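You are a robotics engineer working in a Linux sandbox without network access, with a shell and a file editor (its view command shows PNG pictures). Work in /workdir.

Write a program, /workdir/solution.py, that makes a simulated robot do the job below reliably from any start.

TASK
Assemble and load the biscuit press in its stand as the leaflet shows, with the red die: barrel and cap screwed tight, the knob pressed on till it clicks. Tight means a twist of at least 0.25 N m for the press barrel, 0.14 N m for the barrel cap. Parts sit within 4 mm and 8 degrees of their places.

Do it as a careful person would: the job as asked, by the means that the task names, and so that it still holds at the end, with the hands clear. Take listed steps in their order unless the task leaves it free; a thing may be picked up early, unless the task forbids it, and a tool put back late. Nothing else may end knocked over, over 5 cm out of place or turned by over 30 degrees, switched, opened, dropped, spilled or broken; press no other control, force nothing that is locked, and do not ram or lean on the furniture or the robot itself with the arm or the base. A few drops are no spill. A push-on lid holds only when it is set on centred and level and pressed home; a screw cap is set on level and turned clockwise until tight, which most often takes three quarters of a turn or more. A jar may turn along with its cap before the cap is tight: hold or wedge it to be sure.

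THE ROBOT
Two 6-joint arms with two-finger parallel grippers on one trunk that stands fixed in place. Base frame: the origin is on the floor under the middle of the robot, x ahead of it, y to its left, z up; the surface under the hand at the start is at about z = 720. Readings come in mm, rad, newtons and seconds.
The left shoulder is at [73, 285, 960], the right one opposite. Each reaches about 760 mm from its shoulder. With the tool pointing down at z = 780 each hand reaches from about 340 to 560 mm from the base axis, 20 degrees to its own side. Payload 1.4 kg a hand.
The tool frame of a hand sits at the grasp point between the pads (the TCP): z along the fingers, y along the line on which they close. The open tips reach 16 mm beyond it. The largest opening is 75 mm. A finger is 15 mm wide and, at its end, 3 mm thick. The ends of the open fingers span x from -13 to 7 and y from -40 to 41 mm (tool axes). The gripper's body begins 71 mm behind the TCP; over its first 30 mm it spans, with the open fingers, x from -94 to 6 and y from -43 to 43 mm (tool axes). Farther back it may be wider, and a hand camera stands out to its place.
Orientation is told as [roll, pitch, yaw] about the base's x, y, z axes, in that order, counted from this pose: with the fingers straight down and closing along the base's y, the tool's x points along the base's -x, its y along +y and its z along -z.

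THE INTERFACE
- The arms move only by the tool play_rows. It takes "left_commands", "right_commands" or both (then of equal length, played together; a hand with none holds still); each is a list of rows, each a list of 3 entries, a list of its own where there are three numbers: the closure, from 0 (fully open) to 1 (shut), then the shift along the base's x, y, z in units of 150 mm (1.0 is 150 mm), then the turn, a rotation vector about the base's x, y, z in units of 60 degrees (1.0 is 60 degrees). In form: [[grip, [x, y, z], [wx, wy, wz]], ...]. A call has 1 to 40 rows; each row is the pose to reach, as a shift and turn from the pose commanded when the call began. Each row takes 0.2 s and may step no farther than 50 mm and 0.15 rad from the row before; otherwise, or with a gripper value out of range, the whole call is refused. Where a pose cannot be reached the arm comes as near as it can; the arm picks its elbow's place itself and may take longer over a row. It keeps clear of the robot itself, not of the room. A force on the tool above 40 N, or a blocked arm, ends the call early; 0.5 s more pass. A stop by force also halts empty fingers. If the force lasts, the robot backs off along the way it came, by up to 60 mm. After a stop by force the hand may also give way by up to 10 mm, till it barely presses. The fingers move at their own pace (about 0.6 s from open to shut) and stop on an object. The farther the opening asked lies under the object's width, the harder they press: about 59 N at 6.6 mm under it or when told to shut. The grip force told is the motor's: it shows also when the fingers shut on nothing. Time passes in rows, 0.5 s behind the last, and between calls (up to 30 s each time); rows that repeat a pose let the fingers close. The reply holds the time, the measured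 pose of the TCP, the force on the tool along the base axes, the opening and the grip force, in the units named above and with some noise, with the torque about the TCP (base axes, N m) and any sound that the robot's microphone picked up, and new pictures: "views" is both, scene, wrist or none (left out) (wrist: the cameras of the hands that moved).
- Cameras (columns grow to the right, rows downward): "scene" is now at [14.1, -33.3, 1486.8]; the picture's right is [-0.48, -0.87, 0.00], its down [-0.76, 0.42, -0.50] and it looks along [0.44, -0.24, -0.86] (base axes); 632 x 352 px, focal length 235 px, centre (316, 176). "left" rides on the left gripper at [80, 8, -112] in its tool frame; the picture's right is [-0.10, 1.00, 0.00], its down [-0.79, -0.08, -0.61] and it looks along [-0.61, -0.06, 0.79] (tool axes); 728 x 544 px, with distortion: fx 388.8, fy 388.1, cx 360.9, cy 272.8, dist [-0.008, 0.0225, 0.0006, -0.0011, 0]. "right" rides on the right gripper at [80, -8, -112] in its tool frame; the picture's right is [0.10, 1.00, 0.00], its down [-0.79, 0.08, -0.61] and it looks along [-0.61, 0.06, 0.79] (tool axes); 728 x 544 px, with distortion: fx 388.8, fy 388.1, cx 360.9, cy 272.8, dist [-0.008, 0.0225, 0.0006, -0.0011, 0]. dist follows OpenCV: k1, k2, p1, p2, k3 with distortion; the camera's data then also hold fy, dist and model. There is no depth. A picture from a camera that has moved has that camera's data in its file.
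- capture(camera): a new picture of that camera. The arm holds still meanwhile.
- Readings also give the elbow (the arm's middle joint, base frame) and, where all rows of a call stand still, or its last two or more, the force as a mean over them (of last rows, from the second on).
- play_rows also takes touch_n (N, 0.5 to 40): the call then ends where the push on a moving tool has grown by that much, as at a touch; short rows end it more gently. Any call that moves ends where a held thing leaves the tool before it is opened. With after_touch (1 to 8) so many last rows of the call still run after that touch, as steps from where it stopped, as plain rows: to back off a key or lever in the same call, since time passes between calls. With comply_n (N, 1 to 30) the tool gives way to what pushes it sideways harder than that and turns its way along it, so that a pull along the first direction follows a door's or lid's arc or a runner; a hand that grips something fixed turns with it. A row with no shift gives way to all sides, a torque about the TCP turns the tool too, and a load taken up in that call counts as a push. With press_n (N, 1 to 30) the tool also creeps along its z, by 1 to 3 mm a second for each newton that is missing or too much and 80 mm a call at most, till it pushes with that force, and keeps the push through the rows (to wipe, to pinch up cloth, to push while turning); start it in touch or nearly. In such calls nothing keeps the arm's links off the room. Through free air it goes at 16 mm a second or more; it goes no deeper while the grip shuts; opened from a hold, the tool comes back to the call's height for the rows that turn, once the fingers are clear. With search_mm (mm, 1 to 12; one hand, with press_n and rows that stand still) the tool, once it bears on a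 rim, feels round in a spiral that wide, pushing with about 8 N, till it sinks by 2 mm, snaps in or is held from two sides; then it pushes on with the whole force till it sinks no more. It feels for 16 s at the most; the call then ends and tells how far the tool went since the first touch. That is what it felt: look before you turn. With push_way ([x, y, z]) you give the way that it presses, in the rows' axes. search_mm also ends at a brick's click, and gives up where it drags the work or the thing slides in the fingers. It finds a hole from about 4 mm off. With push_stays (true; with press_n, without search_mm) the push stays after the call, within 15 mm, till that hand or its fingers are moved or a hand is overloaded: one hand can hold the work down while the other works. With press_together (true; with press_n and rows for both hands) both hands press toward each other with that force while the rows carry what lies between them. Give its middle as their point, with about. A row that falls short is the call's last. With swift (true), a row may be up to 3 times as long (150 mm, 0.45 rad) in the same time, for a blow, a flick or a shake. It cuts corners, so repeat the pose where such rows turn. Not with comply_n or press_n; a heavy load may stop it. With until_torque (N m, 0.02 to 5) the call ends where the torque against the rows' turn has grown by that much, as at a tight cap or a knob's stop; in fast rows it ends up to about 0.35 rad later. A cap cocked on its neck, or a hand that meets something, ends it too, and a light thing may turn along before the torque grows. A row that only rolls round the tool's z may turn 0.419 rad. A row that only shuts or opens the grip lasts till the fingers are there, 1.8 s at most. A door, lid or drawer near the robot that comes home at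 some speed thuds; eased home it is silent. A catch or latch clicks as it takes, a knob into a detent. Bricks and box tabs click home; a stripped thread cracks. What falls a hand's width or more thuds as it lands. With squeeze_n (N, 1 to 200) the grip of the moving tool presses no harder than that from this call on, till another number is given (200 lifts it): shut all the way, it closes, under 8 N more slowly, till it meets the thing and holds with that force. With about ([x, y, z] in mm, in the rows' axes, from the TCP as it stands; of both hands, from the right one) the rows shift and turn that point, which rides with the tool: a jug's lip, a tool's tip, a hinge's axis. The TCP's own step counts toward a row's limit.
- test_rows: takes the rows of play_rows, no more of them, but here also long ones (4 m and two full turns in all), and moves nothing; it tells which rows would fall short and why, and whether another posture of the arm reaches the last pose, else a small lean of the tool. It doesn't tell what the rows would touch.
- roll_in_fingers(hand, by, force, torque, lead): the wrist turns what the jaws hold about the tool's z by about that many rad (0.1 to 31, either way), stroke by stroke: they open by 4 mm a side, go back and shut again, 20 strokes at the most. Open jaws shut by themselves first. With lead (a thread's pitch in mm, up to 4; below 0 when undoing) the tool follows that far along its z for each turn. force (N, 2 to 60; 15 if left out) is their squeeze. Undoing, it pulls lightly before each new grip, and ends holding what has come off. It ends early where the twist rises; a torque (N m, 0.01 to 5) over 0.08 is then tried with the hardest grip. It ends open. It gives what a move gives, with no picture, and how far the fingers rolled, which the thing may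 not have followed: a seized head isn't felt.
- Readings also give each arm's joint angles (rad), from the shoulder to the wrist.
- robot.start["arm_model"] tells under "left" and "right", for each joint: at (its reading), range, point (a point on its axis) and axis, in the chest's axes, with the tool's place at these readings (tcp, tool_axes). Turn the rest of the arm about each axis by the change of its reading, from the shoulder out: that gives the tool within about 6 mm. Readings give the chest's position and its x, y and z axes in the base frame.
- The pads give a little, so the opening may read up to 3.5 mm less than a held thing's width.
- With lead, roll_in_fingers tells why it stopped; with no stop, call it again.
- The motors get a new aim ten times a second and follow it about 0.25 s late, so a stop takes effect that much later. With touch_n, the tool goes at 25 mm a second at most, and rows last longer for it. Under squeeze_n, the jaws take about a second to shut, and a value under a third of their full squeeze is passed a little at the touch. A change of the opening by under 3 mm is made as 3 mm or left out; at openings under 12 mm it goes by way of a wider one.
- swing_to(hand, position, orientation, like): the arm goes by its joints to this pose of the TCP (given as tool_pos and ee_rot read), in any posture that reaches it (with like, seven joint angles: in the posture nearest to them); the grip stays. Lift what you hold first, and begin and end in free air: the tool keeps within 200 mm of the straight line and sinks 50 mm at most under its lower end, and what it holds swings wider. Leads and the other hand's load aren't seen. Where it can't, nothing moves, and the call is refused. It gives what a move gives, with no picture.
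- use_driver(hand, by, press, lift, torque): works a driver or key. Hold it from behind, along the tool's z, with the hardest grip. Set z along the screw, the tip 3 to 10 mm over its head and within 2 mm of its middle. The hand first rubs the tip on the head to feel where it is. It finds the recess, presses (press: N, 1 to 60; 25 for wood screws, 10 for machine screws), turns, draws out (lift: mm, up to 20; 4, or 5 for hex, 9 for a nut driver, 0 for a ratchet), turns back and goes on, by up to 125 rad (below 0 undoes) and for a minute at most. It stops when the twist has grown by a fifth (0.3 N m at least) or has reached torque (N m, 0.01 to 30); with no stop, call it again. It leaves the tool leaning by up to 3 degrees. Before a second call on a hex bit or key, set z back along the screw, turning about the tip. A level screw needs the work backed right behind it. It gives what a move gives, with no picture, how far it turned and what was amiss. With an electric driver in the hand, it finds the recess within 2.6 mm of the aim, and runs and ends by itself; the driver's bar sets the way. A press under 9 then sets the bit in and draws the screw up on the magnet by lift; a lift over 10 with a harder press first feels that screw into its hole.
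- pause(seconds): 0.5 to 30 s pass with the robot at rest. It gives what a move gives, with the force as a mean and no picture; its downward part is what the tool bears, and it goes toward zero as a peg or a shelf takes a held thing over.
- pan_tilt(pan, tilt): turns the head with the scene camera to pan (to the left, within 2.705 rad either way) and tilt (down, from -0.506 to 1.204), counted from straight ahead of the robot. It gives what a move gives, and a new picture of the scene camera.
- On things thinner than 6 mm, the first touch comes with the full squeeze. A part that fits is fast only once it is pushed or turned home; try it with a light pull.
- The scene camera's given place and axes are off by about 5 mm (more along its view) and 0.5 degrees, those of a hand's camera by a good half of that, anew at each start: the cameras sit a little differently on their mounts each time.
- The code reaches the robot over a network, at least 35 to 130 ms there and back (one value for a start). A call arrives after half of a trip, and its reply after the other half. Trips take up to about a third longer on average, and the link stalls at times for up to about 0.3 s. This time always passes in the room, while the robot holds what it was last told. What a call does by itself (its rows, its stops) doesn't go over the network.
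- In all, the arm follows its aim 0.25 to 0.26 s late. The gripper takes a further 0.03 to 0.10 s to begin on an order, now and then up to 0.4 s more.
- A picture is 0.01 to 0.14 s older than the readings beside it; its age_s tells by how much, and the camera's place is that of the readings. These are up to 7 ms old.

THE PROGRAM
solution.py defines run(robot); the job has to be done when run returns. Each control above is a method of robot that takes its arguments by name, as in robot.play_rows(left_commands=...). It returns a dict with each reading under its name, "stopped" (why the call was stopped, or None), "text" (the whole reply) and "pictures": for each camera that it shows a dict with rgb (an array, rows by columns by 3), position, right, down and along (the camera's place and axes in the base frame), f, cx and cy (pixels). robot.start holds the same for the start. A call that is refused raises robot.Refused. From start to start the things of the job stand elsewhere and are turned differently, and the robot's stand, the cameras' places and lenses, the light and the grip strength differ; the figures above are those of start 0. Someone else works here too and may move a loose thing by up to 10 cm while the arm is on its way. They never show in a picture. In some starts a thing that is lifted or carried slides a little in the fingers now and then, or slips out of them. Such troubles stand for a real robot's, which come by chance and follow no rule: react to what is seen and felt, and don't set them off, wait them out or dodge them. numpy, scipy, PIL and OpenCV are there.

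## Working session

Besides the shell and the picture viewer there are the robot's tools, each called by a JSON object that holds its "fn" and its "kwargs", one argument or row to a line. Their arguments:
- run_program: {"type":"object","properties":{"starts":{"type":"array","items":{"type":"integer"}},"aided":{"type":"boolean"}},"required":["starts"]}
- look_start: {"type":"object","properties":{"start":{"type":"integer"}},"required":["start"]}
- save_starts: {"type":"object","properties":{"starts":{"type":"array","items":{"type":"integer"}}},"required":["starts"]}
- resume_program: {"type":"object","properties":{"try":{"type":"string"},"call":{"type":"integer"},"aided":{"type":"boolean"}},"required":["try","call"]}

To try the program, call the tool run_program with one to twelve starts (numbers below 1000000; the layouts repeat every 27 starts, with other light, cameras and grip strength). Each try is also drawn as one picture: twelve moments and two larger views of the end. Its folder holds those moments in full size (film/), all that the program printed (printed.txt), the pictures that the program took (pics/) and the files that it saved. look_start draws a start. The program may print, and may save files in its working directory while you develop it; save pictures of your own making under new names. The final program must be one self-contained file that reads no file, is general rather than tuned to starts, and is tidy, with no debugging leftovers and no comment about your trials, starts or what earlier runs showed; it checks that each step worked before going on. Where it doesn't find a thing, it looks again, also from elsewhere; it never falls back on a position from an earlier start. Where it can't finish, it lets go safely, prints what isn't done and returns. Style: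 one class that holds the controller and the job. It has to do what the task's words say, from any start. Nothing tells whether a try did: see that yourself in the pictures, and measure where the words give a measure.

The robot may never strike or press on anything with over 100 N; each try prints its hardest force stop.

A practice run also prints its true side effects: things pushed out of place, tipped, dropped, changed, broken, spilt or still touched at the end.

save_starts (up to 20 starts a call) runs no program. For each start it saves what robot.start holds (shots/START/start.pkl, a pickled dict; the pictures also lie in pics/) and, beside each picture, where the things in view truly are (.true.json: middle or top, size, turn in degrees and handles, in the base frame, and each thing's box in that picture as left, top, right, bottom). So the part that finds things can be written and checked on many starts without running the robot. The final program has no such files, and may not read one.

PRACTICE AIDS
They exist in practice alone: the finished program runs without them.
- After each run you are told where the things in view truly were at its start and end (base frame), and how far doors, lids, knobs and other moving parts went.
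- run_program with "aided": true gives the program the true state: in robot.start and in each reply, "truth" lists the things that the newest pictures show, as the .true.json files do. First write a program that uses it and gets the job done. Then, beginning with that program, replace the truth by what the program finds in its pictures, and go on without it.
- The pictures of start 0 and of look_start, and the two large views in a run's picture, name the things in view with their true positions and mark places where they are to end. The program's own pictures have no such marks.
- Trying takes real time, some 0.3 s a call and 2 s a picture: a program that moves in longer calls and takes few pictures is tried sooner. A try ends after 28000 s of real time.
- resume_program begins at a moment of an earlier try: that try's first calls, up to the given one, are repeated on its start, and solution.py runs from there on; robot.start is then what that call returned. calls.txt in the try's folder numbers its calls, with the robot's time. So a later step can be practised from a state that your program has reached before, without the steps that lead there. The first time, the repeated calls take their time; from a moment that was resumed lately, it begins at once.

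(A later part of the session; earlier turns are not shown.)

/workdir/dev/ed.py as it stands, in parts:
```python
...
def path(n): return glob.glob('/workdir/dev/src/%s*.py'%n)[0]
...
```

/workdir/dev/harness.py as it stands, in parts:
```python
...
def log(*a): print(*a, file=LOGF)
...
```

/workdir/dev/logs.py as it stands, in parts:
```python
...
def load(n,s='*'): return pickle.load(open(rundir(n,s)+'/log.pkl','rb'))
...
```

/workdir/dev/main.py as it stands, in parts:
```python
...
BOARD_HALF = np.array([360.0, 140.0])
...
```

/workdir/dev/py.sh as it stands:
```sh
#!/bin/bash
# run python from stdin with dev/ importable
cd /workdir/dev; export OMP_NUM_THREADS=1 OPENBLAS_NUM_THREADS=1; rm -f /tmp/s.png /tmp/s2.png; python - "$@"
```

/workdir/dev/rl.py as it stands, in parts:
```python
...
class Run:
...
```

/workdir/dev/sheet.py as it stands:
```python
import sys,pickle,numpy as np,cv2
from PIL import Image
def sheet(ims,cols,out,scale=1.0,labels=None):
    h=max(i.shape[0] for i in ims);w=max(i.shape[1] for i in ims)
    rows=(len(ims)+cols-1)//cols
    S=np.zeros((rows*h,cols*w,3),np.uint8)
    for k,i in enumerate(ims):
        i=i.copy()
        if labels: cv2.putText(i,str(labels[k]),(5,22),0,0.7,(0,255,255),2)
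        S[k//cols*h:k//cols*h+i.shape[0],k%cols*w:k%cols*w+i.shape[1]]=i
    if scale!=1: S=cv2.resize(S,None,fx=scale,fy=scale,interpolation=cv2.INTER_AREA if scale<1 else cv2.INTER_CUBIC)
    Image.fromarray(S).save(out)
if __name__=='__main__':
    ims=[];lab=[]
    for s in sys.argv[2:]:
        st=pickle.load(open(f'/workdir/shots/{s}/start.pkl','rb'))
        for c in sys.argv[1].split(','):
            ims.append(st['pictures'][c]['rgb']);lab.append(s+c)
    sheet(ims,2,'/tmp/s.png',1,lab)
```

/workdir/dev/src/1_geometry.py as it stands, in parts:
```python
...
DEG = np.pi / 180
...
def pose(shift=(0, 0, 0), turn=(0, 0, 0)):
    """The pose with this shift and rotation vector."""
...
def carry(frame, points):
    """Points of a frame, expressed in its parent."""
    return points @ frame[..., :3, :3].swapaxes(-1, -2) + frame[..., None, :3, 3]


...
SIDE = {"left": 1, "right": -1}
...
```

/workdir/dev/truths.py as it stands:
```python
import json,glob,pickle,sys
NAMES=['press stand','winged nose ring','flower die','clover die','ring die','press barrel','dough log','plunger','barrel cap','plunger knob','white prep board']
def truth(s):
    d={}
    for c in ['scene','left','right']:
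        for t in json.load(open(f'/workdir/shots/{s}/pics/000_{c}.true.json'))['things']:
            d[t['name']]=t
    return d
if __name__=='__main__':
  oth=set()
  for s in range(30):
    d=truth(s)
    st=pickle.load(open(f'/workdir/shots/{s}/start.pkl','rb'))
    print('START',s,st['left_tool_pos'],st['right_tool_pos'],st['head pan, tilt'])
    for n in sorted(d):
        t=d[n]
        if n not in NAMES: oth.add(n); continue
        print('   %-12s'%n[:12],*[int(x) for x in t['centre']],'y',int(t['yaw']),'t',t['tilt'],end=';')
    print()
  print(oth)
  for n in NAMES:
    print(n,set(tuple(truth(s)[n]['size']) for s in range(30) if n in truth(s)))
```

{"fn": "run_program", "kwargs": {
  "starts": [17,22,10,5,0,6,15,18],
  "aided": true
}}

```text
start 17: the program ran to its end; ended at 282 s after 118 calls; force stops 0; side effects: press barrel on the floor; picture: runs/024_start17/film.png
truly, at the start (base frame, mm): press stand middle [502.0, 87.0, 744.0], turned -72.0 degrees; winged nose ring middle [367.0, 84.0, 742.0], turned 6.0 degrees; flower die middle [371.0, 255.0, 734.0], turned -93.0 degrees; dough log middle [693.0, 56.0, 740.0], turned -91.0 degrees; plunger middle [503.0, -277.0, 763.0], turned 12.0 degrees; press barrel middle [474.0, 318.0, 757.0], turned -1.0 degrees; barrel cap middle [382.0, -93.0, 739.0], turned 96.0 degrees; plunger knob middle [620.0, -112.0, 744.0], turned 38.0 degrees; clover die middle [505.0, 248.0, 734.0], turned -89.0 degrees; white prep board middle [504.0, -17.0, 725.0], turned -89.0 degrees; ring die middle [585.0, 225.0, 734.0], turned -89.0 degrees
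truly, at the end (base frame, mm): press stand middle [502.0, 87.0, 744.0], turned -72.0 degrees; winged nose ring middle [502.0, 87.0, 758.0], turned 108.0 degrees; flower die middle [501.0, 87.0, 754.0], turned -124.0 degrees; dough log middle [693.0, 56.0, 740.0], turned -91.0 degrees; plunger middle [503.0, -277.0, 763.0], turned 12.0 degrees; barrel cap middle [382.0, -93.0, 739.0], turned 96.0 degrees; plunger knob middle [620.0, -112.0, 744.0], turned 38.0 degrees; sugared doughnut middle [528.0, -569.0, 888.0]; clover die middle [505.0, 248.0, 734.0], turned -89.0 degrees; sugared doughnut middle [620.0, -571.0, 888.0]; doughnut tray middle [575.0, -630.0, 878.0], turned -90.0 degrees; cooking apple middle [471.0, -524.0, 666.0], turned -8.0 degrees; ring die middle [585.0, 225.0, 734.0], turned -89.0 degrees
truly, parts that move: pasta roller crank turns from 0 (shut) to 360 (open) degrees: -0 at the start, -0 to -0 on the way, -0 at the end
Not fitted: barrel, dough, plunger, cap, knob (the barrel is out of reach).

start 22: the program ran to its end; ended at 1259 s after 466 calls; force stops 0; side effects: none; picture: runs/024_start22/film.png
truly, at the start (base frame, mm): press stand middle [501.0, 74.0, 744.0], turned 120.0 degrees; winged nose ring middle [306.0, 123.0, 742.0], turned 126.0 degrees; flower die middle [363.0, 32.0, 734.0], turned 167.0 degrees; dough log middle [438.0, -51.0, 765.0], turned -60.0 degrees; plunger middle [549.0, -164.0, 763.0], turned -26.0 degrees; press barrel middle [590.0, -26.0, 757.0], turned 126.0 degrees; barrel cap middle [636.0, 149.0, 739.0], turned 132.0 degrees; plunger knob middle [754.0, -128.0, 744.0], turned -98.0 degrees; clover die middle [319.0, 283.0, 734.0], turned -47.0 degrees; ring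 die middle [394.0, 320.0, 734.0], turned -47.0 degrees; white prep board middle [497.0, 87.0, 725.0], turned -47.0 degrees; biscuit press leaflet middle [665.0, 429.0, 1006.0], turned -47.0 degrees
truly, at the end (base frame, mm): press stand middle [501.0, 74.0, 744.0], turned 119.0 degrees; winged nose ring middle [501.0, 74.0, 758.0], turned 119.0 degrees; plunger middle [500.0, 74.0, 862.0], turned -3.0 degrees; press barrel middle [501.0, 74.0, 809.0], turned 117.0 degrees; barrel cap middle [501.0, 74.0, 857.0], turned -80.0 degrees; plunger knob middle [500.0, 74.0, 898.0], turned -88.0 degrees; clover die middle [319.0, 283.0, 734.0], turned -47.0 degrees; ring die middle [394.0, 320.0, 734.0], turned -47.0 degrees; biscuit press leaflet middle [665.0, 429.0, 1006.0], turned -47.0 degrees; white prep board middle [497.0, 87.0, 725.0], turned -47.0 degrees
truly, parts that move: pasta roller crank turns from 0 (shut) to 360 (open) degrees: -0 at the start, -0 to -0 on the way, -0 at the end; cooking apple basket slides from 0 (shut) to 250 (open) mm: 0 at the start, 0 to 0 on the way, 0 at the end

start 10: the program ran to its end; ended at 361 s after 151 calls; force stops 0; side effects: none; picture: runs/024_start10/film.png
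truly, at the start (base frame, mm): press stand middle [370.0, -17.0, 744.0], turned -30.0 degrees; winged nose ring middle [386.0, 209.0, 742.0], turned 98.0 degrees; flower die middle [342.0, 314.0, 734.0], turned 95.0 degrees; dough log middle [643.0, -239.0, 740.0], turned 93.0 degrees; plunger middle [404.0, -213.0, 763.0], turned -173.0 degrees; press barrel middle [611.0, -135.0, 754.0], turned 20.0 degrees; barrel cap middle [548.0, 13.0, 739.0], turned -55.0 degrees; plunger knob middle [482.0, -151.0, 744.0], turned 45.0 degrees; clover die middle [460.0, 265.0, 734.0], turned -90.0 degrees; sugared doughnut middle [478.0, -569.0, 888.0]; ring die middle [540.0, 240.0, 734.0], turned -90.0 degrees; white prep board middle [455.0, 0.0, 725.0], turned -90.0 degrees; sugared doughnut middle [480.0, -688.0, 888.0]; doughnut tray middle [525.0, -630.0, 878.0], turned -90.0 degrees; sugared doughnut middle [570.0, -571.0, 888.0]; cooking apple middle [421.0, -524.0, 666.0], turned -8.0 degrees
truly, at the end (base frame, mm): press stand middle [370.0, -17.0, 744.0], turned -30.0 degrees; winged nose ring middle [370.0, -17.0, 758.0], turned -30.0 degrees; flower die middle [370.0, -16.0, 754.0], turned 83.0 degrees; dough log middle [663.0, -390.0, 740.0], turned 98.0 degrees; plunger middle [404.0, -213.0, 763.0], turned -173.0 degrees; press barrel middle [659.0, -268.0, 747.0], turned 110.0 degrees; barrel cap middle [548.0, 13.0, 739.0], turned -55.0 degrees; plunger knob middle [482.0, -151.0, 744.0], turned 45.0 degrees; clover die middle [460.0, 265.0, 734.0], turned -90.0 degrees; sugared doughnut middle [570.0, -571.0, 888.0]; doughnut tray middle [525.0, -630.0, 878.0], turned -90.0 degrees; sugared doughnut middle [480.0, -688.0, 888.0]; ring die middle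 [540.0, 240.0, 734.0], turned -90.0 degrees; cooking apple middle [421.0, -524.0, 666.0], turned -8.0 degrees; cooking apple middle [429.0, -617.0, 666.0], turned -29.0 degrees; cooking apple middle [535.0, -517.0, 666.0], turned 2.0 degrees
truly, parts that move: pasta roller crank turns from 0 (shut) to 360 (open) degrees: -0 at the start, -0 to -0 on the way, -0 at the end; pasta roller front roll turns from 0 (shut) to 360 (open) degrees: 0 at the start, 0 to 0 on the way, 0 at the end; pasta roller back roll turns from 0 (shut) to 360 (open) degrees: -0 at the start, -0 to -0 on the way, -0 at the end
Not fitted: barrel, dough, plunger, cap, knob (the barrel was not found).

start 5: the program did not end by itself; ended at 46 s after 24 calls; force stops 0; side effects: none; picture: runs/024_start5/film.png
truly, at the start (base frame, mm): press stand middle [450.0, 0.0, 744.0], turned -105.0 degrees; winged nose ring middle [268.0, 139.0, 741.0], turned 87.0 degrees; flower die middle [270.0, 308.0, 734.0], turned -82.0 degrees; dough log middle [512.0, -272.0, 765.0], turned 65.0 degrees; plunger middle [445.0, -216.0, 763.0], turned 95.0 degrees; press barrel middle [449.0, 228.0, 757.0], turned -8.0 degrees; barrel cap middle [309.0, -87.0, 739.0], turned -113.0 degrees; plunger knob middle [375.0, -176.0, 744.0], turned 22.0 degrees; sugared doughnut middle [428.0, -519.0, 888.0]; sugared doughnut middle [430.0, -638.0, 888.0]; white prep board middle [415.0, 55.0, 725.0], turned -88.0 degrees; doughnut tray middle [475.0, -580.0, 878.0], turned -90.0 degrees; sugared doughnut middle [520.0, -521.0, 888.0]; clover die middle [411.0, 320.0, 734.0], turned -88.0 degrees; sugared doughnut middle [521.0, -638.0, 888.0]; ring die middle [491.0, 298.0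, 734.0], turned -88.0 degrees
truly, at the end (base frame, mm): press stand middle [450.0, 0.0, 744.0], turned -105.0 degrees; winged nose ring middle [268.0, 139.0, 741.0], turned 87.0 degrees; flower die middle [270.0, 308.0, 734.0], turned -82.0 degrees; dough log middle [512.0, -272.0, 765.0], turned 65.0 degrees; plunger middle [445.0, -216.0, 763.0], turned 95.0 degrees; press barrel middle [449.0, 228.0, 757.0], turned -8.0 degrees; barrel cap middle [309.0, -87.0, 739.0], turned -113.0 degrees; plunger knob middle [375.0, -176.0, 744.0], turned 22.0 degrees; sugared doughnut middle [428.0, -519.0, 888.0]; clover die middle [411.0, 320.0, 734.0], turned -88.0 degrees; sugared doughnut middle [520.0, -521.0, 888.0]; ring die middle [491.0, 298.0, 734.0], turned -88.0 degrees; cooking apple middle [371.0, -474.0, 666.0], turned -8.0 degrees; doughnut tray middle [475.0, -580.0, 878.0], turned -90.0 degrees; cooking apple middle [485.0, -467.0, 666.0], turned 2.0 degrees; cooking apple middle [379.0, -567.0, 666.0], turned -29.0 degrees
truly, parts that move: pasta roller crank turns from 0 (shut) to 360 (open) degrees: -0 at the start, -0 to -0 on the way, -0 at the end

start 0: the program ran to its end; ended at 1141 s after 429 calls; force stops 0; side effects: none; picture: runs/024_start0/film.png
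truly, at the start (base frame, mm): press stand middle [442.0, -84.0, 744.0], turned -93.0 degrees; winged nose ring middle [384.0, 39.0, 742.0], turned 2.0 degrees; flower die middle [336.0, 129.0, 734.0], turned 169.0 degrees; dough log middle [389.0, -201.0, 765.0], turned -147.0 degrees; plunger middle [325.0, -392.0, 763.0], turned -177.0 degrees; press barrel middle [561.0, -61.0, 757.0], turned -162.0 degrees; barrel cap middle [488.0, -455.0, 737.0], turned -56.0 degrees; plunger knob middle [525.0, -244.0, 744.0], turned -163.0 degrees; white prep board middle [462.0, -85.0, 725.0], turned -93.0 degrees; clover die middle [479.0, 179.0, 734.0], turned -93.0 degrees; ring die middle [558.0, 151.0, 734.0], turned -93.0 degrees
truly, at the end (base frame, mm): press stand middle [442.0, -84.0, 744.0], turned -93.0 degrees; winged nose ring middle [442.0, -83.0, 758.0], turned 87.0 degrees; plunger middle [442.0, -84.0, 862.0], turned -175.0 degrees; press barrel middle [442.0, -83.0, 809.0], turned 4.0 degrees; barrel cap middle [442.0, -83.0, 857.0], turned 159.0 degrees; plunger knob middle [442.0, -84.0, 898.0], turned -58.0 degrees; clover die middle [479.0, 180.0, 734.0], turned -93.0 degrees; sugared doughnut middle [478.0, -669.0, 888.0]; ring die middle [558.0, 151.0, 734.0], turned -93.0 degrees; sugared doughnut middle [570.0, -671.0, 888.0]; white prep board middle [462.0, -85.0, 725.0], turned -93.0 degrees; cooking apple middle [421.0, -624.0, 666.0], turned -8.0 degrees
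truly, parts that move: pasta roller crank turns from 0 (shut) to 360 (open) degrees: -0 at the start, -0 to -0 on the way, -0 at the end; cooking apple basket slides from 0 (shut) to 250 (open) mm: 0 at the start, 0 to 0 on the way, 0 at the end

start 6: the program ran to its end; ended at 1133 s after 437 calls; force stops 0; side effects: press knob is still touched; picture: runs/024_start6/film.png
truly, at the start (base frame, mm): press stand middle [637.0, -131.0, 744.0], turned -167.0 degrees; winged nose ring middle [434.0, -101.0, 742.0], turned -38.0 degrees; flower die middle [374.0, 193.0, 734.0], turned 148.0 degrees; dough log middle [636.0, -259.0, 765.0], turned 38.0 degrees; plunger middle [525.0, -258.0, 763.0], turned 72.0 degrees; press barrel middle [487.0, 2.0, 757.0], turned -27.0 degrees; barrel cap middle [393.0, 76.0, 739.0], turned 103.0 degrees; plunger knob middle [402.0, -249.0, 744.0], turned -171.0 degrees; white prep board middle [512.0, 51.0, 725.0], turned -92.0 degrees; clover die middle [527.0, 316.0, 734.0], turned -92.0 degrees; ring die middle [606.0, 288.0, 734.0], turned -92.0 degrees; sugared doughnut middle [528.0, -519.0, 888.0]
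truly, at the end (base frame, mm): press stand middle [639.0, -131.0, 744.0], turned -168.0 degrees; winged nose ring middle [638.0, -131.0, 758.0], turned 11.0 degrees; flower die middle [637.0, -131.0, 754.0], turned 29.0 degrees; plunger middle [639.0, -131.0, 876.0], turned 151.0 degrees; press barrel middle [638.0, -131.0, 809.0], turned 98.0 degrees; barrel cap middle [638.0, -131.0, 857.0], turned -103.0 degrees; plunger knob middle [402.0, -250.0, 773.0], turned -172.0 degrees; cooking apple middle [471.0, -474.0, 666.0], turned -8.0 degrees; cooking apple middle [585.0, -467.0, 666.0], turned 2.0 degrees; sugared doughnut middle [528.0, -519.0, 888.0]; white prep board middle [512.0, 51.0, 725.0], turned -92.0 degrees; cooking apple middle [479.0, -567.0, 666.0], turned -29.0 degrees; sugared doughnut middle [620.0, -521.0, 888.0]; clover die middle [527.0, 316.0, 734.0], turned -92.0 degrees; cooking apple basket middle [559.0, -568.0, 669.0], slid to 0.0 (shut 0.0, open 250.0); doughnut tray middle [575.0, -580.0, 878.0], turned -90.0 degrees
truly, parts that move: pasta roller crank turns from 0 (shut) to 360 (open) degrees: -0 at the start, -0 to -0 on the way, -0 at the end; cooking apple basket slides from 0 (shut) to 250 (open) mm: 0 at the start, 0 to 0 on the way, 0 at the end
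Not fitted: knob (there is no room to put the knob down).
The hands could not be taken clear (there is no room to put the knob down).

start 15: the program ran to its end; ended at 1756 s after 785 calls; force stops 0; side effects: press knob is still touched; picture: runs/024_start15/film.png
truly, at the start (base frame, mm): press stand middle [398.0, 63.0, 744.0], turned -116.0 degrees; winged nose ring middle [356.0, 408.0, 742.0], turned 40.0 degrees; flower die middle [315.0, 240.0, 733.0], turned 8.0 degrees; dough log middle [534.0, 197.0, 765.0], turned 58.0 degrees; plunger middle [548.0, -227.0, 758.0], turned 52.0 degrees; press barrel middle [401.0, 270.0, 757.0], turned 82.0 degrees; barrel cap middle [420.0, -184.0, 739.0], turned 139.0 degrees; plunger knob middle [563.0, 29.0, 744.0], turned -32.0 degrees; white prep board middle [457.0, 155.0, 725.0], turned -91.0 degrees; sugared doughnut middle [478.0, -419.0, 888.0]; sugared doughnut middle [570.0, -421.0, 888.0]; clover die middle [469.0, 420.0, 734.0], turned -91.0 degrees; doughnut tray middle [525.0, -480.0, 878.0], turned -90.0 degrees; ring die middle [548.0, 393.0, 734.0], turned -91.0 degrees; cooking apple middle [421.0, -374.0, 666.0], turned -8.0 degrees; sugared doughnut middle [480.0, -538.0, 888.0]
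truly, at the end (base frame, mm): press stand middle [398.0, 64.0, 744.0], turned -117.0 degrees; winged nose ring middle [398.0, 64.0, 758.0], turned -117.0 degrees; plunger middle [398.0, 64.0, 879.0], turned -131.0 degrees; press barrel middle [398.0, 64.0, 809.0], turned -35.0 degrees; barrel cap middle [398.0, 64.0, 857.0], turned -6.0 degrees; plunger knob middle [423.0, 134.0, 873.0], turned -129.0 degrees; white prep board middle [457.0, 155.0, 725.0], turned -92.0 degrees; ring die middle [548.0, 393.0, 734.0], turned -92.0 degrees; clover die middle [469.0, 420.0, 734.0], turned -92.0 degrees; biscuit press leaflet middle [805.0, 275.0, 1005.0], turned -93.0 degrees; pasta roller crank middle [803.0, -95.0, 928.0], turned to -0.0 degrees (shut 0.0, open 360.0)
truly, parts that move: cooking apple basket slides from 0 (shut) to 250 (open) mm: 0 at the start, 0 to 0 on the way, 0 at the end; pasta roller crank turns from 0 (shut) to 360 (open) degrees: -0 at the start, -0 to -0 on the way, -0 at the end
Not fitted: knob (it failed at every attempt).
The hands could not be taken clear (left hand out of reach, approached as far as the arm can).

start 18: the program did not end by itself; ended at 48 s after 24 calls; force stops 0; side effects: none; picture: runs/024_start18/film.png
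truly, at the start (base frame, mm): press stand middle [477.0, -75.0, 744.0], turned -120.0 degrees; winged nose ring middle [412.0, 346.0, 742.0], turned -166.0 degrees; flower die middle [372.0, 216.0, 734.0], turned 43.0 degrees; dough log middle [466.0, -291.0, 765.0], turned -77.0 degrees; plunger middle [539.0, -341.0, 763.0], turned -82.0 degrees; press barrel middle [483.0, 97.0, 757.0], turned 173.0 degrees; barrel cap middle [364.0, 132.0, 739.0], turned 94.0 degrees; plunger knob middle [357.0, -251.0, 744.0], turned 128.0 degrees; white prep board middle [468.0, 2.0, 725.0], turned -91.0 degrees; clover die middle [479.0, 266.0, 734.0], turned -91.0 degrees; ring die middle [559.0, 240.0, 734.0], turned -91.0 degrees
truly, at the end (base frame, mm): press stand middle [477.0, -75.0, 744.0], turned -120.0 degrees; winged nose ring middle [412.0, 346.0, 742.0], turned -166.0 degrees; flower die middle [372.0, 216.0, 734.0], turned 43.0 degrees; dough log middle [466.0, -291.0, 765.0], turned -77.0 degrees; plunger middle [539.0, -341.0, 763.0], turned -82.0 degrees; press barrel middle [483.0, 97.0, 757.0], turned 173.0 degrees; barrel cap middle [364.0, 132.0, 739.0], turned 94.0 degrees; plunger knob middle [357.0, -251.0, 744.0], turned 128.0 degrees; sugared doughnut middle [478.0, -569.0, 888.0]; clover die middle [479.0, 266.0, 734.0], turned -91.0 degrees; sugared doughnut middle [570.0, -571.0, 888.0]; cooking apple middle [421.0, -524.0, 666.0], turned -8.0 degrees; doughnut tray middle [525.0, -630.0, 878.0], turned -90.0 degrees; ring die middle [559.0, 240.0, 734.0], turned -91.0 degrees; cooking apple middle [535.0, -517.0, 666.0], turned 2.0 degrees; white prep board middle [468.0, 2.0, 725.0], turned -91.0 degrees
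truly, parts that move: pasta roller crank turns from 0 (shut) to 360 (open) degrees: -0 at the start, -0 to -0 on the way, -0 at the end
```

```bash
cd /workdir; free -m; cat /sys/fs/cgroup/memory.max /sys/fs/cgroup/memory.peak 2>/dev/null; ls -la runs/024_start5; tail -5 runs/024_start5/printed.txt; tail -5 runs/024_start5/out.txt; tail -3 runs/024_start18/out.txt; cat dev/lg.sh
```

```text
               total        used        free      shared  buff/cache   available
Mem:            3984         348        3592          13         268        3636
Swap:              0           0           0
total 1500
drwxr-xr-x  4 agent agent    4096 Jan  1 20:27 .
drwxr-xr-x 58 agent agent    4096 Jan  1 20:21 ..
-rw-r--r--  1 agent agent     467 Jan  1  1970 calls.txt
drwxr-xr-x  2 agent agent    4096 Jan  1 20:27 film
-rw-r--r--  1 agent agent 1406306 Jan  1  1970 film.png
-rw-r--r--  1 agent agent     827 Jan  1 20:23 out.txt
drwxr-xr-x  2 agent agent    4096 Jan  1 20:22 pics
-rw-r--r--  1 agent agent       0 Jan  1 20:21 printed.txt
-rw-r--r--  1 agent agent   99518 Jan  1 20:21 solution.py
#24 t46 find die 10 views -> True 1.1s
#24 t46 find knob 10 views -> True 0.9s
#24 t46 find dough 10 views -> True 1.3s
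#24 t46 find cap 10 views -> True 2.4s
#24 t46 find barrel 10 views -> True 93.2s
#24 t48 find knob 10 views -> True 1.2s
#24 t48 find dough 10 views -> True 1.4s
#24 t48 find cap 10 views -> True 1.6s
#!/bin/bash
# lg.sh run start [from-pattern] [to-pattern]
f=$(ls -d /workdir/runs/$(printf %03d $1)_start$2/out.txt | tail -1)
awk -v a="${3:-advance ring}" -v b="${4:-^end }" '$0~a{f=1} f&&$0~b{exit} f' $f | grep -v '^  File\|^    [a-z].*[(=]\|^ *[~^]' | grep -v "${X:-touch_n.*| $\|settle}" | sed -E 's/ (green|yellow|board):[0-9.]+\/[0-9]+//g; s/; the commanded pose is now the measured one//; s/stopped in row/STOP row/' | cut -c1-${W:-260}
```

```bash
cd /workdir/dev; W=170 ./lg.sh 24 17 60 200 | tail -50
```

```text
#57 t122 pick die R{hand=left cost=1.88 spots=()}
   #59 look left stand:0.72/1 die:0.92/0 knob:0.81/0 !barrel:0.03/21 ring:0.62/0
   #61 look left stand:0.79/7 die:0.81/0 !barrel:0.07/25 ring:0.69/0
   #63 look left stand:0.72/1 die:0.66/1 !barrel:0.07/0 ring:0.73/0
   #67 left 1 {'squeeze_n': 20} F [2.5, -0.2, -0.3] M [-0.02, 0.02, -0.02] w 46.6 15.5 | 
   #69 look left stand:0.75/2 die:0.60/0 !barrel:0.02/10 ring:0.71/0
#69 t147 advance die
#69 t147 insert left die
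   #71 look left stand:0.83/2 die:0.87/0 dough:0.93/0 ring:0.78/0 plunger:0.55/0
   #73 look left stand:0.81/3 die:0.81/0 dough:0.85/0 ring:0.79/0 plunger:0.55/0
#78 t169 enter left die 3.93 24.30 -> True 16.3s
#82 t174 check_seat left die 5 3.93
   #83 look left stand:0.72/0 die:0.63/1 dough:0.86/0 ring:0.62/1 plunger:0.73/1
#83 t176 advance die
   in_place die True xy [-0.3 -0.2] h 3.7 lean 0.6 st[502 87 744 y-72 t0] di[501 87 754 y-124 t0]
#83 t176 advance barrel
#83 t176 plan barrel -> R{hand=left cost=3.94 spots=()} 0.2s
#83 t176 pick barrel R{hand=left cost=3.94 spots=()}
   #85 look left stand:0.95/5 dough:0.61/3 !barrel:0.13/1 ring:0.69/1
#85 t180 advance barrel
#85 t180 locate barrel
   #88 look left stand:0.92/1 dough:0.87/1
   #90 look left stand:0.92/2 die:0.88/1 !dough:0.33/1 ring:0.56/0 plunger:0.56/0
#90 t192 find barrel 2 views 0.55 -> False 3.2s
   #92 look left stand:0.84/2 die:0.78/1 knob:0.91/1 cap:0.84/3 ring:0.51/2
   #94 look left stand:0.75/0 die:0.86/0 dough:0.95/1 cap:0.82/1 ring:0.50/0 plunger:0.65/1
   #96 look left stand:0.71/1 die:0.83/0 knob:0.89/0 ring:0.50/1
   #99 look right stand:0.90/1 die:0.95/0 dough:0.83/6 cap:0.82/1 ring:0.50/0 plunger:0.71/2
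   #101 look right stand:0.88/1 die:0.91/0 knob:0.90/1 dough:0.88/0 cap:0.83/2 ring:0.48/1 plunger:0.71/0
   #103 look right stand:0.95/0 knob:0.89/0 dough:0.57/3 cap:0.92/4 plunger:0.77/0
#103 t218 find barrel 8 views 0.40 -> False 10.2s
   #106 look left stand:0.92/3 die:0.71/0 knob:0.90/0 dough:0.95/0 ring:0.57/0 plunger:0.40/0
   #108 look left stand:0.90/1 die:0.80/1 knob:0.88/2 dough:0.92/0 ring:0.58/1
   #110 look left stand:0.93/1 dough:0.94/1
   #113 look right stand:0.94/1 knob:0.86/0 dough:0.77/4 cap:0.38/1 ring:0.51/0
   #115 look right stand:0.94/3 knob:0.88/0 dough:0.59/1 cap:0.73/2 ring:0.62/0 plunger:0.84/0
   #117 look right stand:0.84/0 die:0.95/0 cap:0.95/0 ring:0.50/0 plunger:0.83/0
#117 t257 find barrel 14 views 0.40 -> True 12.8s
#117 t257 withdraw
end board None [507.3 -18.3 724.5]<0 [507.3 -18.3 730. ]<0
end stand board [507.1  85.3 744. ]<1 [-103.6    0.1   -0. ]<1
end green die board [511.4 246.6 734.3]<0 [-264.9    5.1    0.4]<0
end yellow die board [591.6 221.9 733.9]<0 [-239.9   85.2   -0.1]<0
end die stand [506.1  85.7 754.3]<1 [-0.7 -0.9 20.4]<0
end knob board [ 623.2 -115.1  743.9]<0 [ 97.2 115.5  -0.4]<0
end dough board [697.3  52.4 740.2]<91 [-68.9 225.   10.9]<91
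end cap board [384.7 -93.  739.7]<0 [  74.3 -122.9    0.3]<0
end barrel board [ 743.1 -380.9  746.8]<90 [313.8 238.4  17.1]<90
end ring stand [507.1  85.6 758.3]<0 [-0.3  0.  16.1]<0
end plunger board [ 503.8 -278.5  762.8]<0 [260.2  -4.5  -0.5]<0
```

View /workdir/runs/024_start17/film.png

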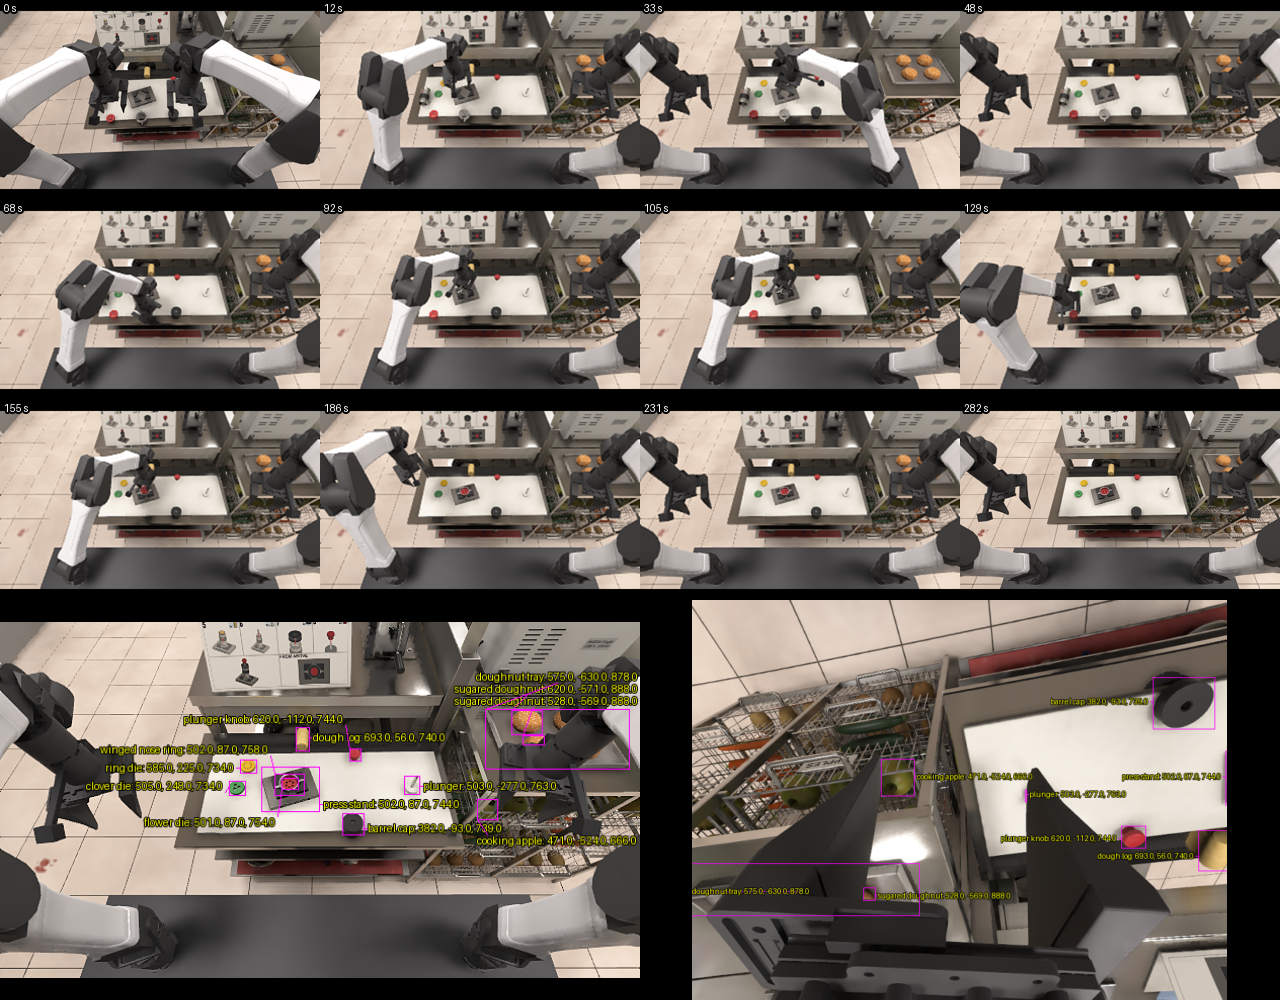

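```bash
cd /workdir/dev; cat rl.py; ./py.sh <<'E'
from rl import *
for s in (17,10):
  r=Run(24,s);last=None
  for i,(n,k,rep) in enumerate(r.calls):
    T={x['name']:x for x in rep.get('truth',[])}
    if 'press barrel' in T:
        t=T['press barrel'];cur=(tuple(np.round(t['centre'])),t['yaw'],t['tilt'])
        if cur!=last: print(s,i,'t%.0f'%rep['t'],np.round(t['centre']),t['yaw'],t['tilt'],'L',rep['left_tool_pos'],'R',rep['right_tool_pos'])
        last=cur
E
```

```text
"load harness logs"
import sys,pickle,glob,time,copy;sys.path.insert(0,'/workdir/dev')
from main import *
from PIL import Image
from truths import truth
from sheet import sheet
np.set_printoptions(precision=1,suppress=True,linewidth=220)
TN={'stand':'press stand','ring':'winged nose ring','die':'flower die','green die':'clover die','yellow die':'ring die','barrel':'press barrel','dough':'dough log','plunger':'plunger','cap':'barrel cap','knob':'plunger knob','board':'white prep board'}
def dirs(n,s='*'): return sorted(glob.glob(f'/workdir/runs/{int(n):03d}_start{s}'),key=lambda d:int(d.split('start')[-1]))
class Run:
    def __init__(s,d,start=None):
        if start is not None: d=dirs(d,start)[0]
        s.d=d;s.start=int(d.split('start')[-1].split('_')[0]);s.calls,s.snaps=pickle.load(open(d+'/log.pkl','rb'))
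        s.files=sorted((f for f in glob.glob(d+'/pics/*.png') if not f.split('/')[-1].startswith('000')),key=lambda f:int(f.split('/')[-1].split('_')[0]))
        s.pn={};k=0
        for i,c in enumerate(s.calls):
            for cam in (c[2]['pictures'] if i else ()): s.pn[i,cam]=s.files[k];assert s.files[k].endswith(cam+'.png');k+=1
    def pic(s,n,cam): return {**s.calls[n][2]['pictures'][cam],'rgb':np.array(Image.open(s.pn[n,cam]).convert('RGB'))}
    def bot(s,n,kind='study'):
        k,n,a,st=[x for x in s.snaps if x[0]==kind and x[1]==n][0];b=BiscuitPress.__new__(BiscuitPress);b.__dict__.update(copy.deepcopy(st));b.reply=s.calls[n][2];b.views=[];return b,a
    def looks(s): return [(x[1],x[2][0]) for x in s.snaps if x[0]=='study']
    def restudy(s,n):
        b,(h,f)=s.bot(n);v=b.study(h,s.pic(n,h),f);return b,v
def overlay(b,v,rgb,names=None,crop=None):
    im=(255*(rgb/255.)**0.8).astype(np.uint8);eye=b.world('board')@v.eye
    for n in names or b.things():
        p,_=sight(v,MODELS[n],inv(eye)@b.world(n),b.occluders(v.camera,n));r=v.seen.get(n)
        for u in project(v,carry(inv(eye)@b.world(n),p))[::1]: cv2.circle(im,tuple((u*16).round().astype(int)),10,(0,220,0) if r is None or r.good else (255,0,255),-1,cv2.LINE_AA,4)
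    return np.ascontiguousarray(im[::-1,::-1])
def show(run,ns,cols=2,over=True,scale=1.0):
    ims=[]
    for n in ns:
        b,(h,eye)=run.bot(n,'studied');b0,v=run.restudy(n);v.eye=eye;rgb=run.pic(n,h)['rgb']
        ims.append(overlay(b,v,rgb) if over else np.ascontiguousarray(rgb[::-1,::-1]))
    sheet(ims,cols,'/tmp/s.png',scale,ns)
def terr(b,s,n):
    T=truth(s%27);B=T['white prep board'];Bp=pose([*B['centre'][:2],730],Z*B['yaw']*DEG)
    f=inv(b.world('board'))@b.world(n);sk=carry(f,MODELS[n].skin);c=carry(f,MODELS[n].centre[None])[0]
    return c-carry(inv(Bp),np.array([T[TN[n]]['centre']]))[0],lean(f)/DEG-T[TN[n]]['tilt']
17 0 t0 [474. 318. 757.] -1.0 90 L [289.3, 167.7, 981.9] R [255.0, -99.7, 1011.7]
17 33 t70 [474. 318. 757.] 78.0 90 L [367.6, 89.7, 759.3] R [275.2, -372.3, 1003.6]
17 34 t71 [479. 459. 621.] -89.0 91 L [366.7, 90.9, 784.6] R [275.2, -372.3, 1003.6]
17 35 t72 [ 62. 606.  42.] 114.0 108 L [366.8, 90.8, 784.5] R [275.2, -372.3, 1003.6]
17 36 t80 [-91. 716.  27.] 139.0 90 L [501.0, 91.1, 816.2] R [275.1, -372.4, 1003.7]
10 0 t0 [ 611. -135.  754.] 20.0 78 L [375.8, 216.1, 951.8] R [266.6, -453.9, 1013.1]
10 67 t144 [ 611. -135.  754.] 19.0 78 L [364.9, -22.3, 794.3] R [285.0, -373.9, 1005.1]
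10 84 t178 [ 612. -139.  754.] -19.0 78 L [340.3, 315.8, 750.7] R [285.0, -373.9, 1005.1]
10 85 t180 [ 659. -268.  747.] 110.0 90 L [338.5, 316.2, 777.2] R [285.0, -373.9, 1005.1]
```

```bash
cd /workdir/dev; ./py.sh <<'E'
from rl import *
for run,s,rng in ((24,17,range(29,36)),(24,10,[*range(30,35),*range(65,69),*range(81,87)])):
  r=Run(run,s)
  for i in rng:
    n,k,rep=r.calls[i];T={x['name']:x for x in rep.get('truth',[])}
    print(s,i,'t%.1f'%rep['t'],n,len(k.get('left_commands',[])),{a:b for a,b in k.items() if 'commands' not in a},rep['left_tool_pos'],'w',rep['left_gripper_width'],'F',rep['left_wrist_force'],rep.get('heard'),[(x[:9],T[x]['centre'],T[x]['yaw'],T[x]['tilt']) for x in ('press barrel','white prep board') if x in T])
print(T['press barrel'] if 'press barrel' in T else T)
E
```

```text
17 29 t60.8 play_rows 1 {'views': 'wrist'} [372.0, 95.4, 779.7] w 75.1 F [0.5, -0.1, 0.4] None [('press bar', [474.0, 318.0, 757.0], -1.0, 90), ('white pre', [504.0, -17.0, 725.0], -89.0, 0)]
17 30 t63.3 play_rows 2 {'touch_n': 15} [368.0, 91.3, 758.6] w 75.1 F [0.4, 0.0, 0.8] None [('press bar', [474.0, 318.0, 757.0], -1.0, 90), ('white pre', [504.0, -17.0, 725.0], -89.0, 0)]
17 31 t64.3 play_rows 1 {'views': 'wrist'} [368.0, 91.4, 758.7] w 75.1 F [0.7, -0.9, 0.5] None [('press bar', [474.0, 318.0, 757.0], -1.0, 90), ('white pre', [504.0, -17.0, 725.0], -89.0, 0)]
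17 32 t67.8 play_rows 9 {} [368.1, 89.8, 759.2] w 75.1 F [0.3, 0.4, -0.5] None [('press bar', [474.0, 318.0, 757.0], -1.0, 90), ('white pre', [504.0, -17.0, 725.0], -89.0, 0)]
17 33 t69.5 play_rows 1 {'squeeze_n': 60} [367.6, 89.7, 759.3] w 56.9 F [0.7, 0.3, 0.4] None [('press bar', [474.0, 318.0, 757.0], 78.0, 90), ('white pre', [504.0, -17.0, 725.0], -89.0, 0)]
17 34 t71.1 play_rows 4 {} [366.7, 90.9, 784.6] w 56.9 F [-0.6, 0.2, -1.0] None [('press bar', [479.0, 459.0, 621.0], -89.0, 91), ('white pre', [504.0, -17.0, 725.0], -89.0, 0)]
17 35 t72.2 play_rows 1 {'views': 'wrist'} [366.8, 90.8, 784.5] w 56.9 F [-0.4, 0.2, -0.8] thud, thud [('press bar', [62.0, 606.0, 42.0], 114.0, 108), ('white pre', [504.0, -17.0, 725.0], -89.0, 0)]
10 30 t61.9 play_rows 2 {'touch_n': 15} [385.9, 207.3, 760.1] w 75.1 F [0.4, -0.8, 0.6] None [('press bar', [611.0, -135.0, 754.0], 20.0, 78), ('white pre', [455.0, 0.0, 725.0], -90.0, 0)]
10 31 t63.0 play_rows 1 {'views': 'wrist'} [385.8, 207.2, 760.2] w 75.1 F [0.4, 0.0, 0.8] None [('press bar', [611.0, -135.0, 754.0], 20.0, 78), ('white pre', [455.0, 0.0, 725.0], -90.0, 0)]
10 32 t65.9 play_rows 9 {} [385.8, 206.1, 759.5] w 75.1 F [0.2, 0.0, -0.9] None [('press bar', [611.0, -135.0, 754.0], 20.0, 78), ('white pre', [455.0, 0.0, 725.0], -90.0, 0)]
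10 33 t67.7 play_rows 1 {'squeeze_n': 60} [385.7, 206.4, 759.5] w 56.2 F [0.1, -0.5, -0.5] None [('press bar', [611.0, -135.0, 754.0], 20.0, 78), ('white pre', [455.0, 0.0, 725.0], -90.0, 0)]
10 34 t69.3 play_rows 4 {} [383.6, 206.7, 785.9] w 56.2 F [-0.4, -0.3, -1.0] None [('press bar', [611.0, -135.0, 754.0], 20.0, 78), ('white pre', [455.0, 0.0, 725.0], -90.0, 0)]
10 65 t141.1 play_rows 9 {} [364.8, -21.9, 794.6] w 56.2 F [0.3, -0.1, -0.8] None [('press bar', [611.0, -135.0, 754.0], 20.0, 78), ('white pre', [455.0, 0.0, 725.0], -90.0, 0)]
10 66 t143.0 play_rows 5 {} [365.4, -22.7, 789.2] w 56.2 F [0.4, -0.2, 2.6] None [('press bar', [611.0, -135.0, 754.0], 20.0, 78), ('white pre', [455.0, 0.0, 725.0], -90.0, 0)]
10 67 t144.3 play_rows 2 {} [364.9, -22.3, 794.3] w 56.2 F [-1.3, 0.4, -1.6] None [('press bar', [611.0, -135.0, 754.0], 19.0, 78), ('white pre', [455.0, 0.0, 725.0], -90.0, 0)]
10 68 t145.4 play_rows 1 {'views': 'wrist'} [364.4, -22.0, 794.4] w 56.2 F [0.0, 0.0, -1.5] None [('press bar', [611.0, -135.0, 754.0], 19.0, 78), ('white pre', [455.0, 0.0, 725.0], -90.0, 0)]
10 81 t169.9 play_rows 1 {'views': 'wrist'} [339.0, 315.2, 748.5] w 71.0 F [-0.1, 0.8, 0.1] None [('press bar', [611.0, -135.0, 754.0], 19.0, 78), ('white pre', [455.0, 0.0, 725.0], -90.0, 0)]
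10 82 t172.8 play_rows 9 {} [338.9, 315.3, 748.8] w 71.0 F [-1.1, 1.8, -1.2] None [('press bar', [611.0, -135.0, 754.0], 19.0, 78), ('white pre', [455.0, 0.0, 725.0], -90.0, 0)]
10 83 t175.5 play_rows 9 {} [339.4, 315.1, 750.0] w 71.0 F [-0.5, -0.3, -0.6] None [('press bar', [611.0, -135.0, 754.0], 19.0, 78), ('white pre', [455.0, 0.0, 725.0], -90.0, 0)]
10 84 t178.1 play_rows 1 {'squeeze_n': 20} [340.3, 315.8, 750.7] w 46.6 F [0.6, 0.1, -0.1] None [('press bar', [612.0, -139.0, 754.0], -19.0, 78), ('white pre', [455.0, 0.0, 725.0], -90.0, 0)]
10 85 t179.8 play_rows 4 {} [338.5, 316.2, 777.2] w 46.6 F [0.6, -0.5, 0.0] None [('press bar', [659.0, -268.0, 747.0], 110.0, 90), ('white pre', [455.0, 0.0, 725.0], -90.0, 0)]
10 86 t180.8 play_rows 1 {'views': 'wrist'} [338.5, 316.0, 777.1] w 46.6 F [-0.3, 0.1, -0.4] None [('press bar', [659.0, -268.0, 747.0], 110.0, 90), ('white pre', [455.0, 0.0, 725.0], -90.0, 0)]
{'name': 'press barrel', 'centre': [659.0, -268.0, 747.0], 'size': [54.0, 54.0, 100.0], 'yaw': 110.0, 'tilt': 90, 'foot_top_z': [709.0, 786.0]}
```

```bash
cd /workdir/dev; ./py.sh <<'E'
from rl import *
import os
for d in sorted(glob.glob('/workdir/runs/0[12]*_start*')):
  if not os.path.exists(d+'/log.pkl'): continue
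  try: calls,snaps=pickle.load(open(d+'/log.pkl','rb'))
  except Exception: continue
  last=None;o=[]
  for i,(n,k,rep) in enumerate(calls):
    T={x['name']:x for x in rep.get('truth',[])}
    if 'press barrel' in T:
        t=T['press barrel'];cur=(tuple(np.round(t['centre'])),t['yaw'],t['tilt'])
        dist=min(norm(np.array(rep[h+'_tool_pos'])-t['centre']) for h in SIDE)
        if t['centre'][2]>765: break
        if cur!=last: o.append('#%d%s(%d,%d)y%d d%d'%(i,'G' if 'squeeze_n' in k else '',*t['centre'][:2],t['yaw'],dist))
        last=cur
  if o and calls[1][0]!='skip': print(d[-11:],' '.join(o[:9]))
E
```

```text
/010_start1 #0(196,217)y-117 d314 #44(196,217)y-116 d257 #45(196,216)y-112 d257
010_start12 #0(524,-35)y115 d392 #32G(524,-35)y130 d260 #44(516,-38)y-157 d152 #45(491,-49)y-157 d128 #75(492,-50)y-150 d77 #76(492,-51)y-150 d76 #77(482,-55)y-147 d452
010_start24 #0(339,304)y-83 d306 #31G(336,299)y-119 d289 #82G(337,299)y-120 d18
/010_start3 #0(532,-6)y60 d294 #32G(532,-6)y145 d169 #33(504,11)y149 d141 #34(502,12)y149 d139
011_start12 #0(524,-35)y115 d392
/011_start3 #0(532,-6)y60 d294
012_start24 #0(339,304)y-83 d306 #34G(339,304)y-112 d287 #35(339,304)y-113 d285 #46(336,299)y-115 d372 #47(336,299)y-119 d369 #92G(337,299)y-119 d15
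012_start26 #0(359,272)y124 d308 #31G(359,272)y115 d292 #40(359,272)y112 d292 #41(362,275)y37 d292 #42(385,292)y37 d300 #43(388,293)y37 d301 #80(383,287)y37 d25 #81(383,286)y37 d25
/012_start4 #0(302,323)y-153 d265 #28(302,323)y-169 d211 #34(302,323)y125 d154 #35(302,324)y118 d155 #36(302,323)y-64 d154
/012_start5 #0(449,228)y-8 d290
/013_start5 #0(449,228)y-8 d290
014_start13 #0(548,149)y133 d392 #4(547,154)y99 d186
015_start26 #0(359,272)y124 d308 #32G(360,272)y37 d281 #33(388,293)y37 d285
/015_start3 #0(532,-6)y60 d294 #43(532,-6)y68 d152 #44(523,-1)y149 d149 #45(503,11)y149 d144 #46(502,12)y149 d145 #88G(501,13)y149 d16
/015_start6 #0(487,2)y-27 d306 #33G(487,2)y-25 d108 #46(489,5)y61 d197 #47(502,29)y61 d205 #48(504,33)y61 d207
/015_start8 #0(589,55)y6 d405 #33G(589,55)y69 d300 #34(587,83)y95 d284 #35(586,90)y95 d278 #375G(586,89)y94 d15
017_start10 #0(611,-135)y20 d466 #77(611,-135)y19 d273 #86(616,-152)y-55 d34 #87(656,-257)y109 d144 #88(648,-234)y109 d149 #218(648,-233)y110 d103 #219(648,-232)y111 d99
017_start26 #0(359,272)y124 d308 #41(359,272)y42 d281 #42(386,292)y37 d285 #43(388,293)y37 d285 #84(389,295)y37 d33 #86(390,295)y37 d34 #87(390,296)y37 d34 #88(390,296)y38 d33 #89G(397,302)y39 d32
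/017_start3 #0(532,-6)y60 d294 #32G(532,-6)y-28 d168 #33(561,-23)y-31 d204 #34(562,-24)y-31 d205 #95G(561,-24)y-31 d15
/017_start6 #0(487,2)y-27 d306 #32G(487,2)y-24 d108 #33(487,2)y-22 d114 #42(487,2)y48 d200 #43(496,18)y61 d203 #44(504,33)y61 d209 #119G(503,32)y61 d23
/018_start3 #0(532,-6)y60 d294Traceback (most recent call last):
  File "<stdin>", line 12, in <module>
  File "<stdin>", line 12, in <genexpr>
KeyError: 'left_tool_pos'
```

```bash
cd /workdir/dev; W=150 ./lg.sh 17 10 "advance barrel" "locate" | head -12; ./py.sh <<'E'
from rl import *
r=Run(17,10)
for i in range(82,90):
    n,k,rep=r.calls[i];T={x['name']:x for x in rep.get('truth',[])}
    print(i,'t%.1f'%rep['t'],len(k.get('right_commands',[])),{a:b for a,b in k.items() if 'commands' not in a},rep['right_tool_pos'],rep['right_ee_rot'],'F',rep['right_wrist_force'],rep.get('heard'),[(x[:9],T[x]['centre'],T[x]['yaw'],T[x]['tilt']) for x in ('press barrel',) if x in T])
for s in range(27):
    T=truth(s);B=T['white prep board'];t=T['press barrel'];Bp=pose([*B['centre'][:2],730],Z*B['yaw']*DEG)
    c=carry(inv(Bp),np.array([t['centre']]))[0];a=(t['yaw']-B['yaw'])*DEG;d=np.array([-np.sin(a),np.cos(a),0])
    room=[next((k for k in range(200) if (abs(c+sg*k*d)[:2]>BOARD_HALF).any()),200) for sg in (1,-1)]
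    print(s,c.round(),t['tilt'],room,end=' | ')
E
```

```text
#80 t187 advance barrel
#80 t187 plan barrel -> R{hand=left cost=6.03 spot=None} 4.3s
#80 t187 pick barrel R{hand=left cost=6.03 spot=None}
   #82 look left stand:0.90/0 knob:0.89/4 dough:0.63/1 cap:0.97/3 !barrel:0.32/5
   #84 look left dough:0.71/3 barrel:0.77/5
   #86 look left dough:0.61/1 !barrel:0.18/3
#87 t205 advance barrel
#87 t205 plan barrel -> R{hand=left cost=9.11 spot=None} 4.6s
#87 t205 pick barrel R{hand=left cost=9.11 spot=None}
   #89 look left knob:0.96/3 !dough:0.02/0 cap:0.90/3 !barrel:0.12/6
#89 t219 advance barrel
82 t197.7 0 {'views': 'wrist'} [284.5, -373.7, 1005.3] [-0.005, -0.04, -0.337] F [-0.1, -0.4, 0.1] None [('press bar', [611.0, -135.0, 754.0], 19.0, 78)]
83 t200.2 0 {'touch_n': 15} [284.5, -373.9, 1005.3] [-0.005, -0.04, -0.337] F [-0.1, -0.2, 0.0] None [('press bar', [611.0, -135.0, 754.0], 19.0, 78)]
84 t201.1 0 {'views': 'wrist'} [284.5, -373.7, 1005.3] [-0.005, -0.04, -0.337] F [-0.5, 0.7, -0.5] None [('press bar', [611.0, -135.0, 754.0], 19.0, 78)]
85 t202.8 0 {'touch_n': 15} [284.5, -373.7, 1005.3] [-0.005, -0.04, -0.337] F [-0.2, 0.4, -0.4] None [('press bar', [611.0, -135.0, 754.0], 19.0, 78)]
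86 t203.7 0 {'views': 'wrist'} [284.5, -373.7, 1005.3] [-0.005, -0.04, -0.337] F [-0.4, 0.5, -0.2] None [('press bar', [616.0, -152.0, 753.0], -55.0, 80)]
87 t205.4 0 {} [284.5, -373.8, 1005.3] [-0.005, -0.04, -0.337] F [0.2, -0.6, -0.4] None [('press bar', [656.0, -257.0, 747.0], 109.0, 90)]
88 t218.5 0 {} [284.5, -373.8, 1005.3] [-0.005, -0.04, -0.337] F [-0.2, 0.8, 0.0] None [('press bar', [648.0, -234.0, 747.0], 109.0, 90)]
89 t219.3 0 {'views': 'wrist'} [284.5, -373.7, 1005.3] [-0.005, -0.04, -0.337] F [-0.8, -0.5, -0.8] None [('press bar', [648.0, -234.0, 747.0], 109.0, 90)]
0 [-29.  98.  27.] 90 [119, 200] | 1 [-263. -160.   21.] 100 [0, 0] | 2 [-46.  83.  27.] 90 [200, 58] | 3 [-106.   89.   27.] 90 [200, 58] | 4 [-323. -103.   27.] 90 [200, 42] | 5 [-172.   40.   27.] 90 [192, 200] | 6 [ 50. -23.  27.] 90 [200, 200] | 7 [-308. -115.   27.] 90 [62, 46] | 8 [-55. 134.  27.] 90 [200, 58] | 9 [-155.  115.   27.] 90 [200, 51] | 10 [135. 156.  24.] 78 [0, 0] | 11 [-141.  -25.   27.] 90 [173, 200] | 12 [-72. 122.  27.] 90 [200, 20] | 13 [-101.  133.   27.] 90 [200, 11] | 14 [ 96. 105.  27.] 90 [200, 43] | 15 [-114.  -58.   27.] 90 [83, 200] | 16 [-118.  103.   27.] 90 [41, 200] | 17 [-335.  -24.   27.] 90 [25, 200] | 18 [-95.  13.  27.] 90 [200, 200] | 19 [-53. 135.  27.] 90 [9, 200] | 20 [-141.  103.   27.] 90 [40, 200] | 21 [ 60. -93.  27.] 90 [56, 200] | 22 [146.  -9.  27.] 90 [132, 151] | 23 [-140.  134.   27.] 90 [200, 21] | 24 [-263. -137.   27.] 90 [200, 4] | 25 [-159.   45.   27.] 90 [104, 200] | 26 [-334.  -69.   27.] 90 [86, 47] | 
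```

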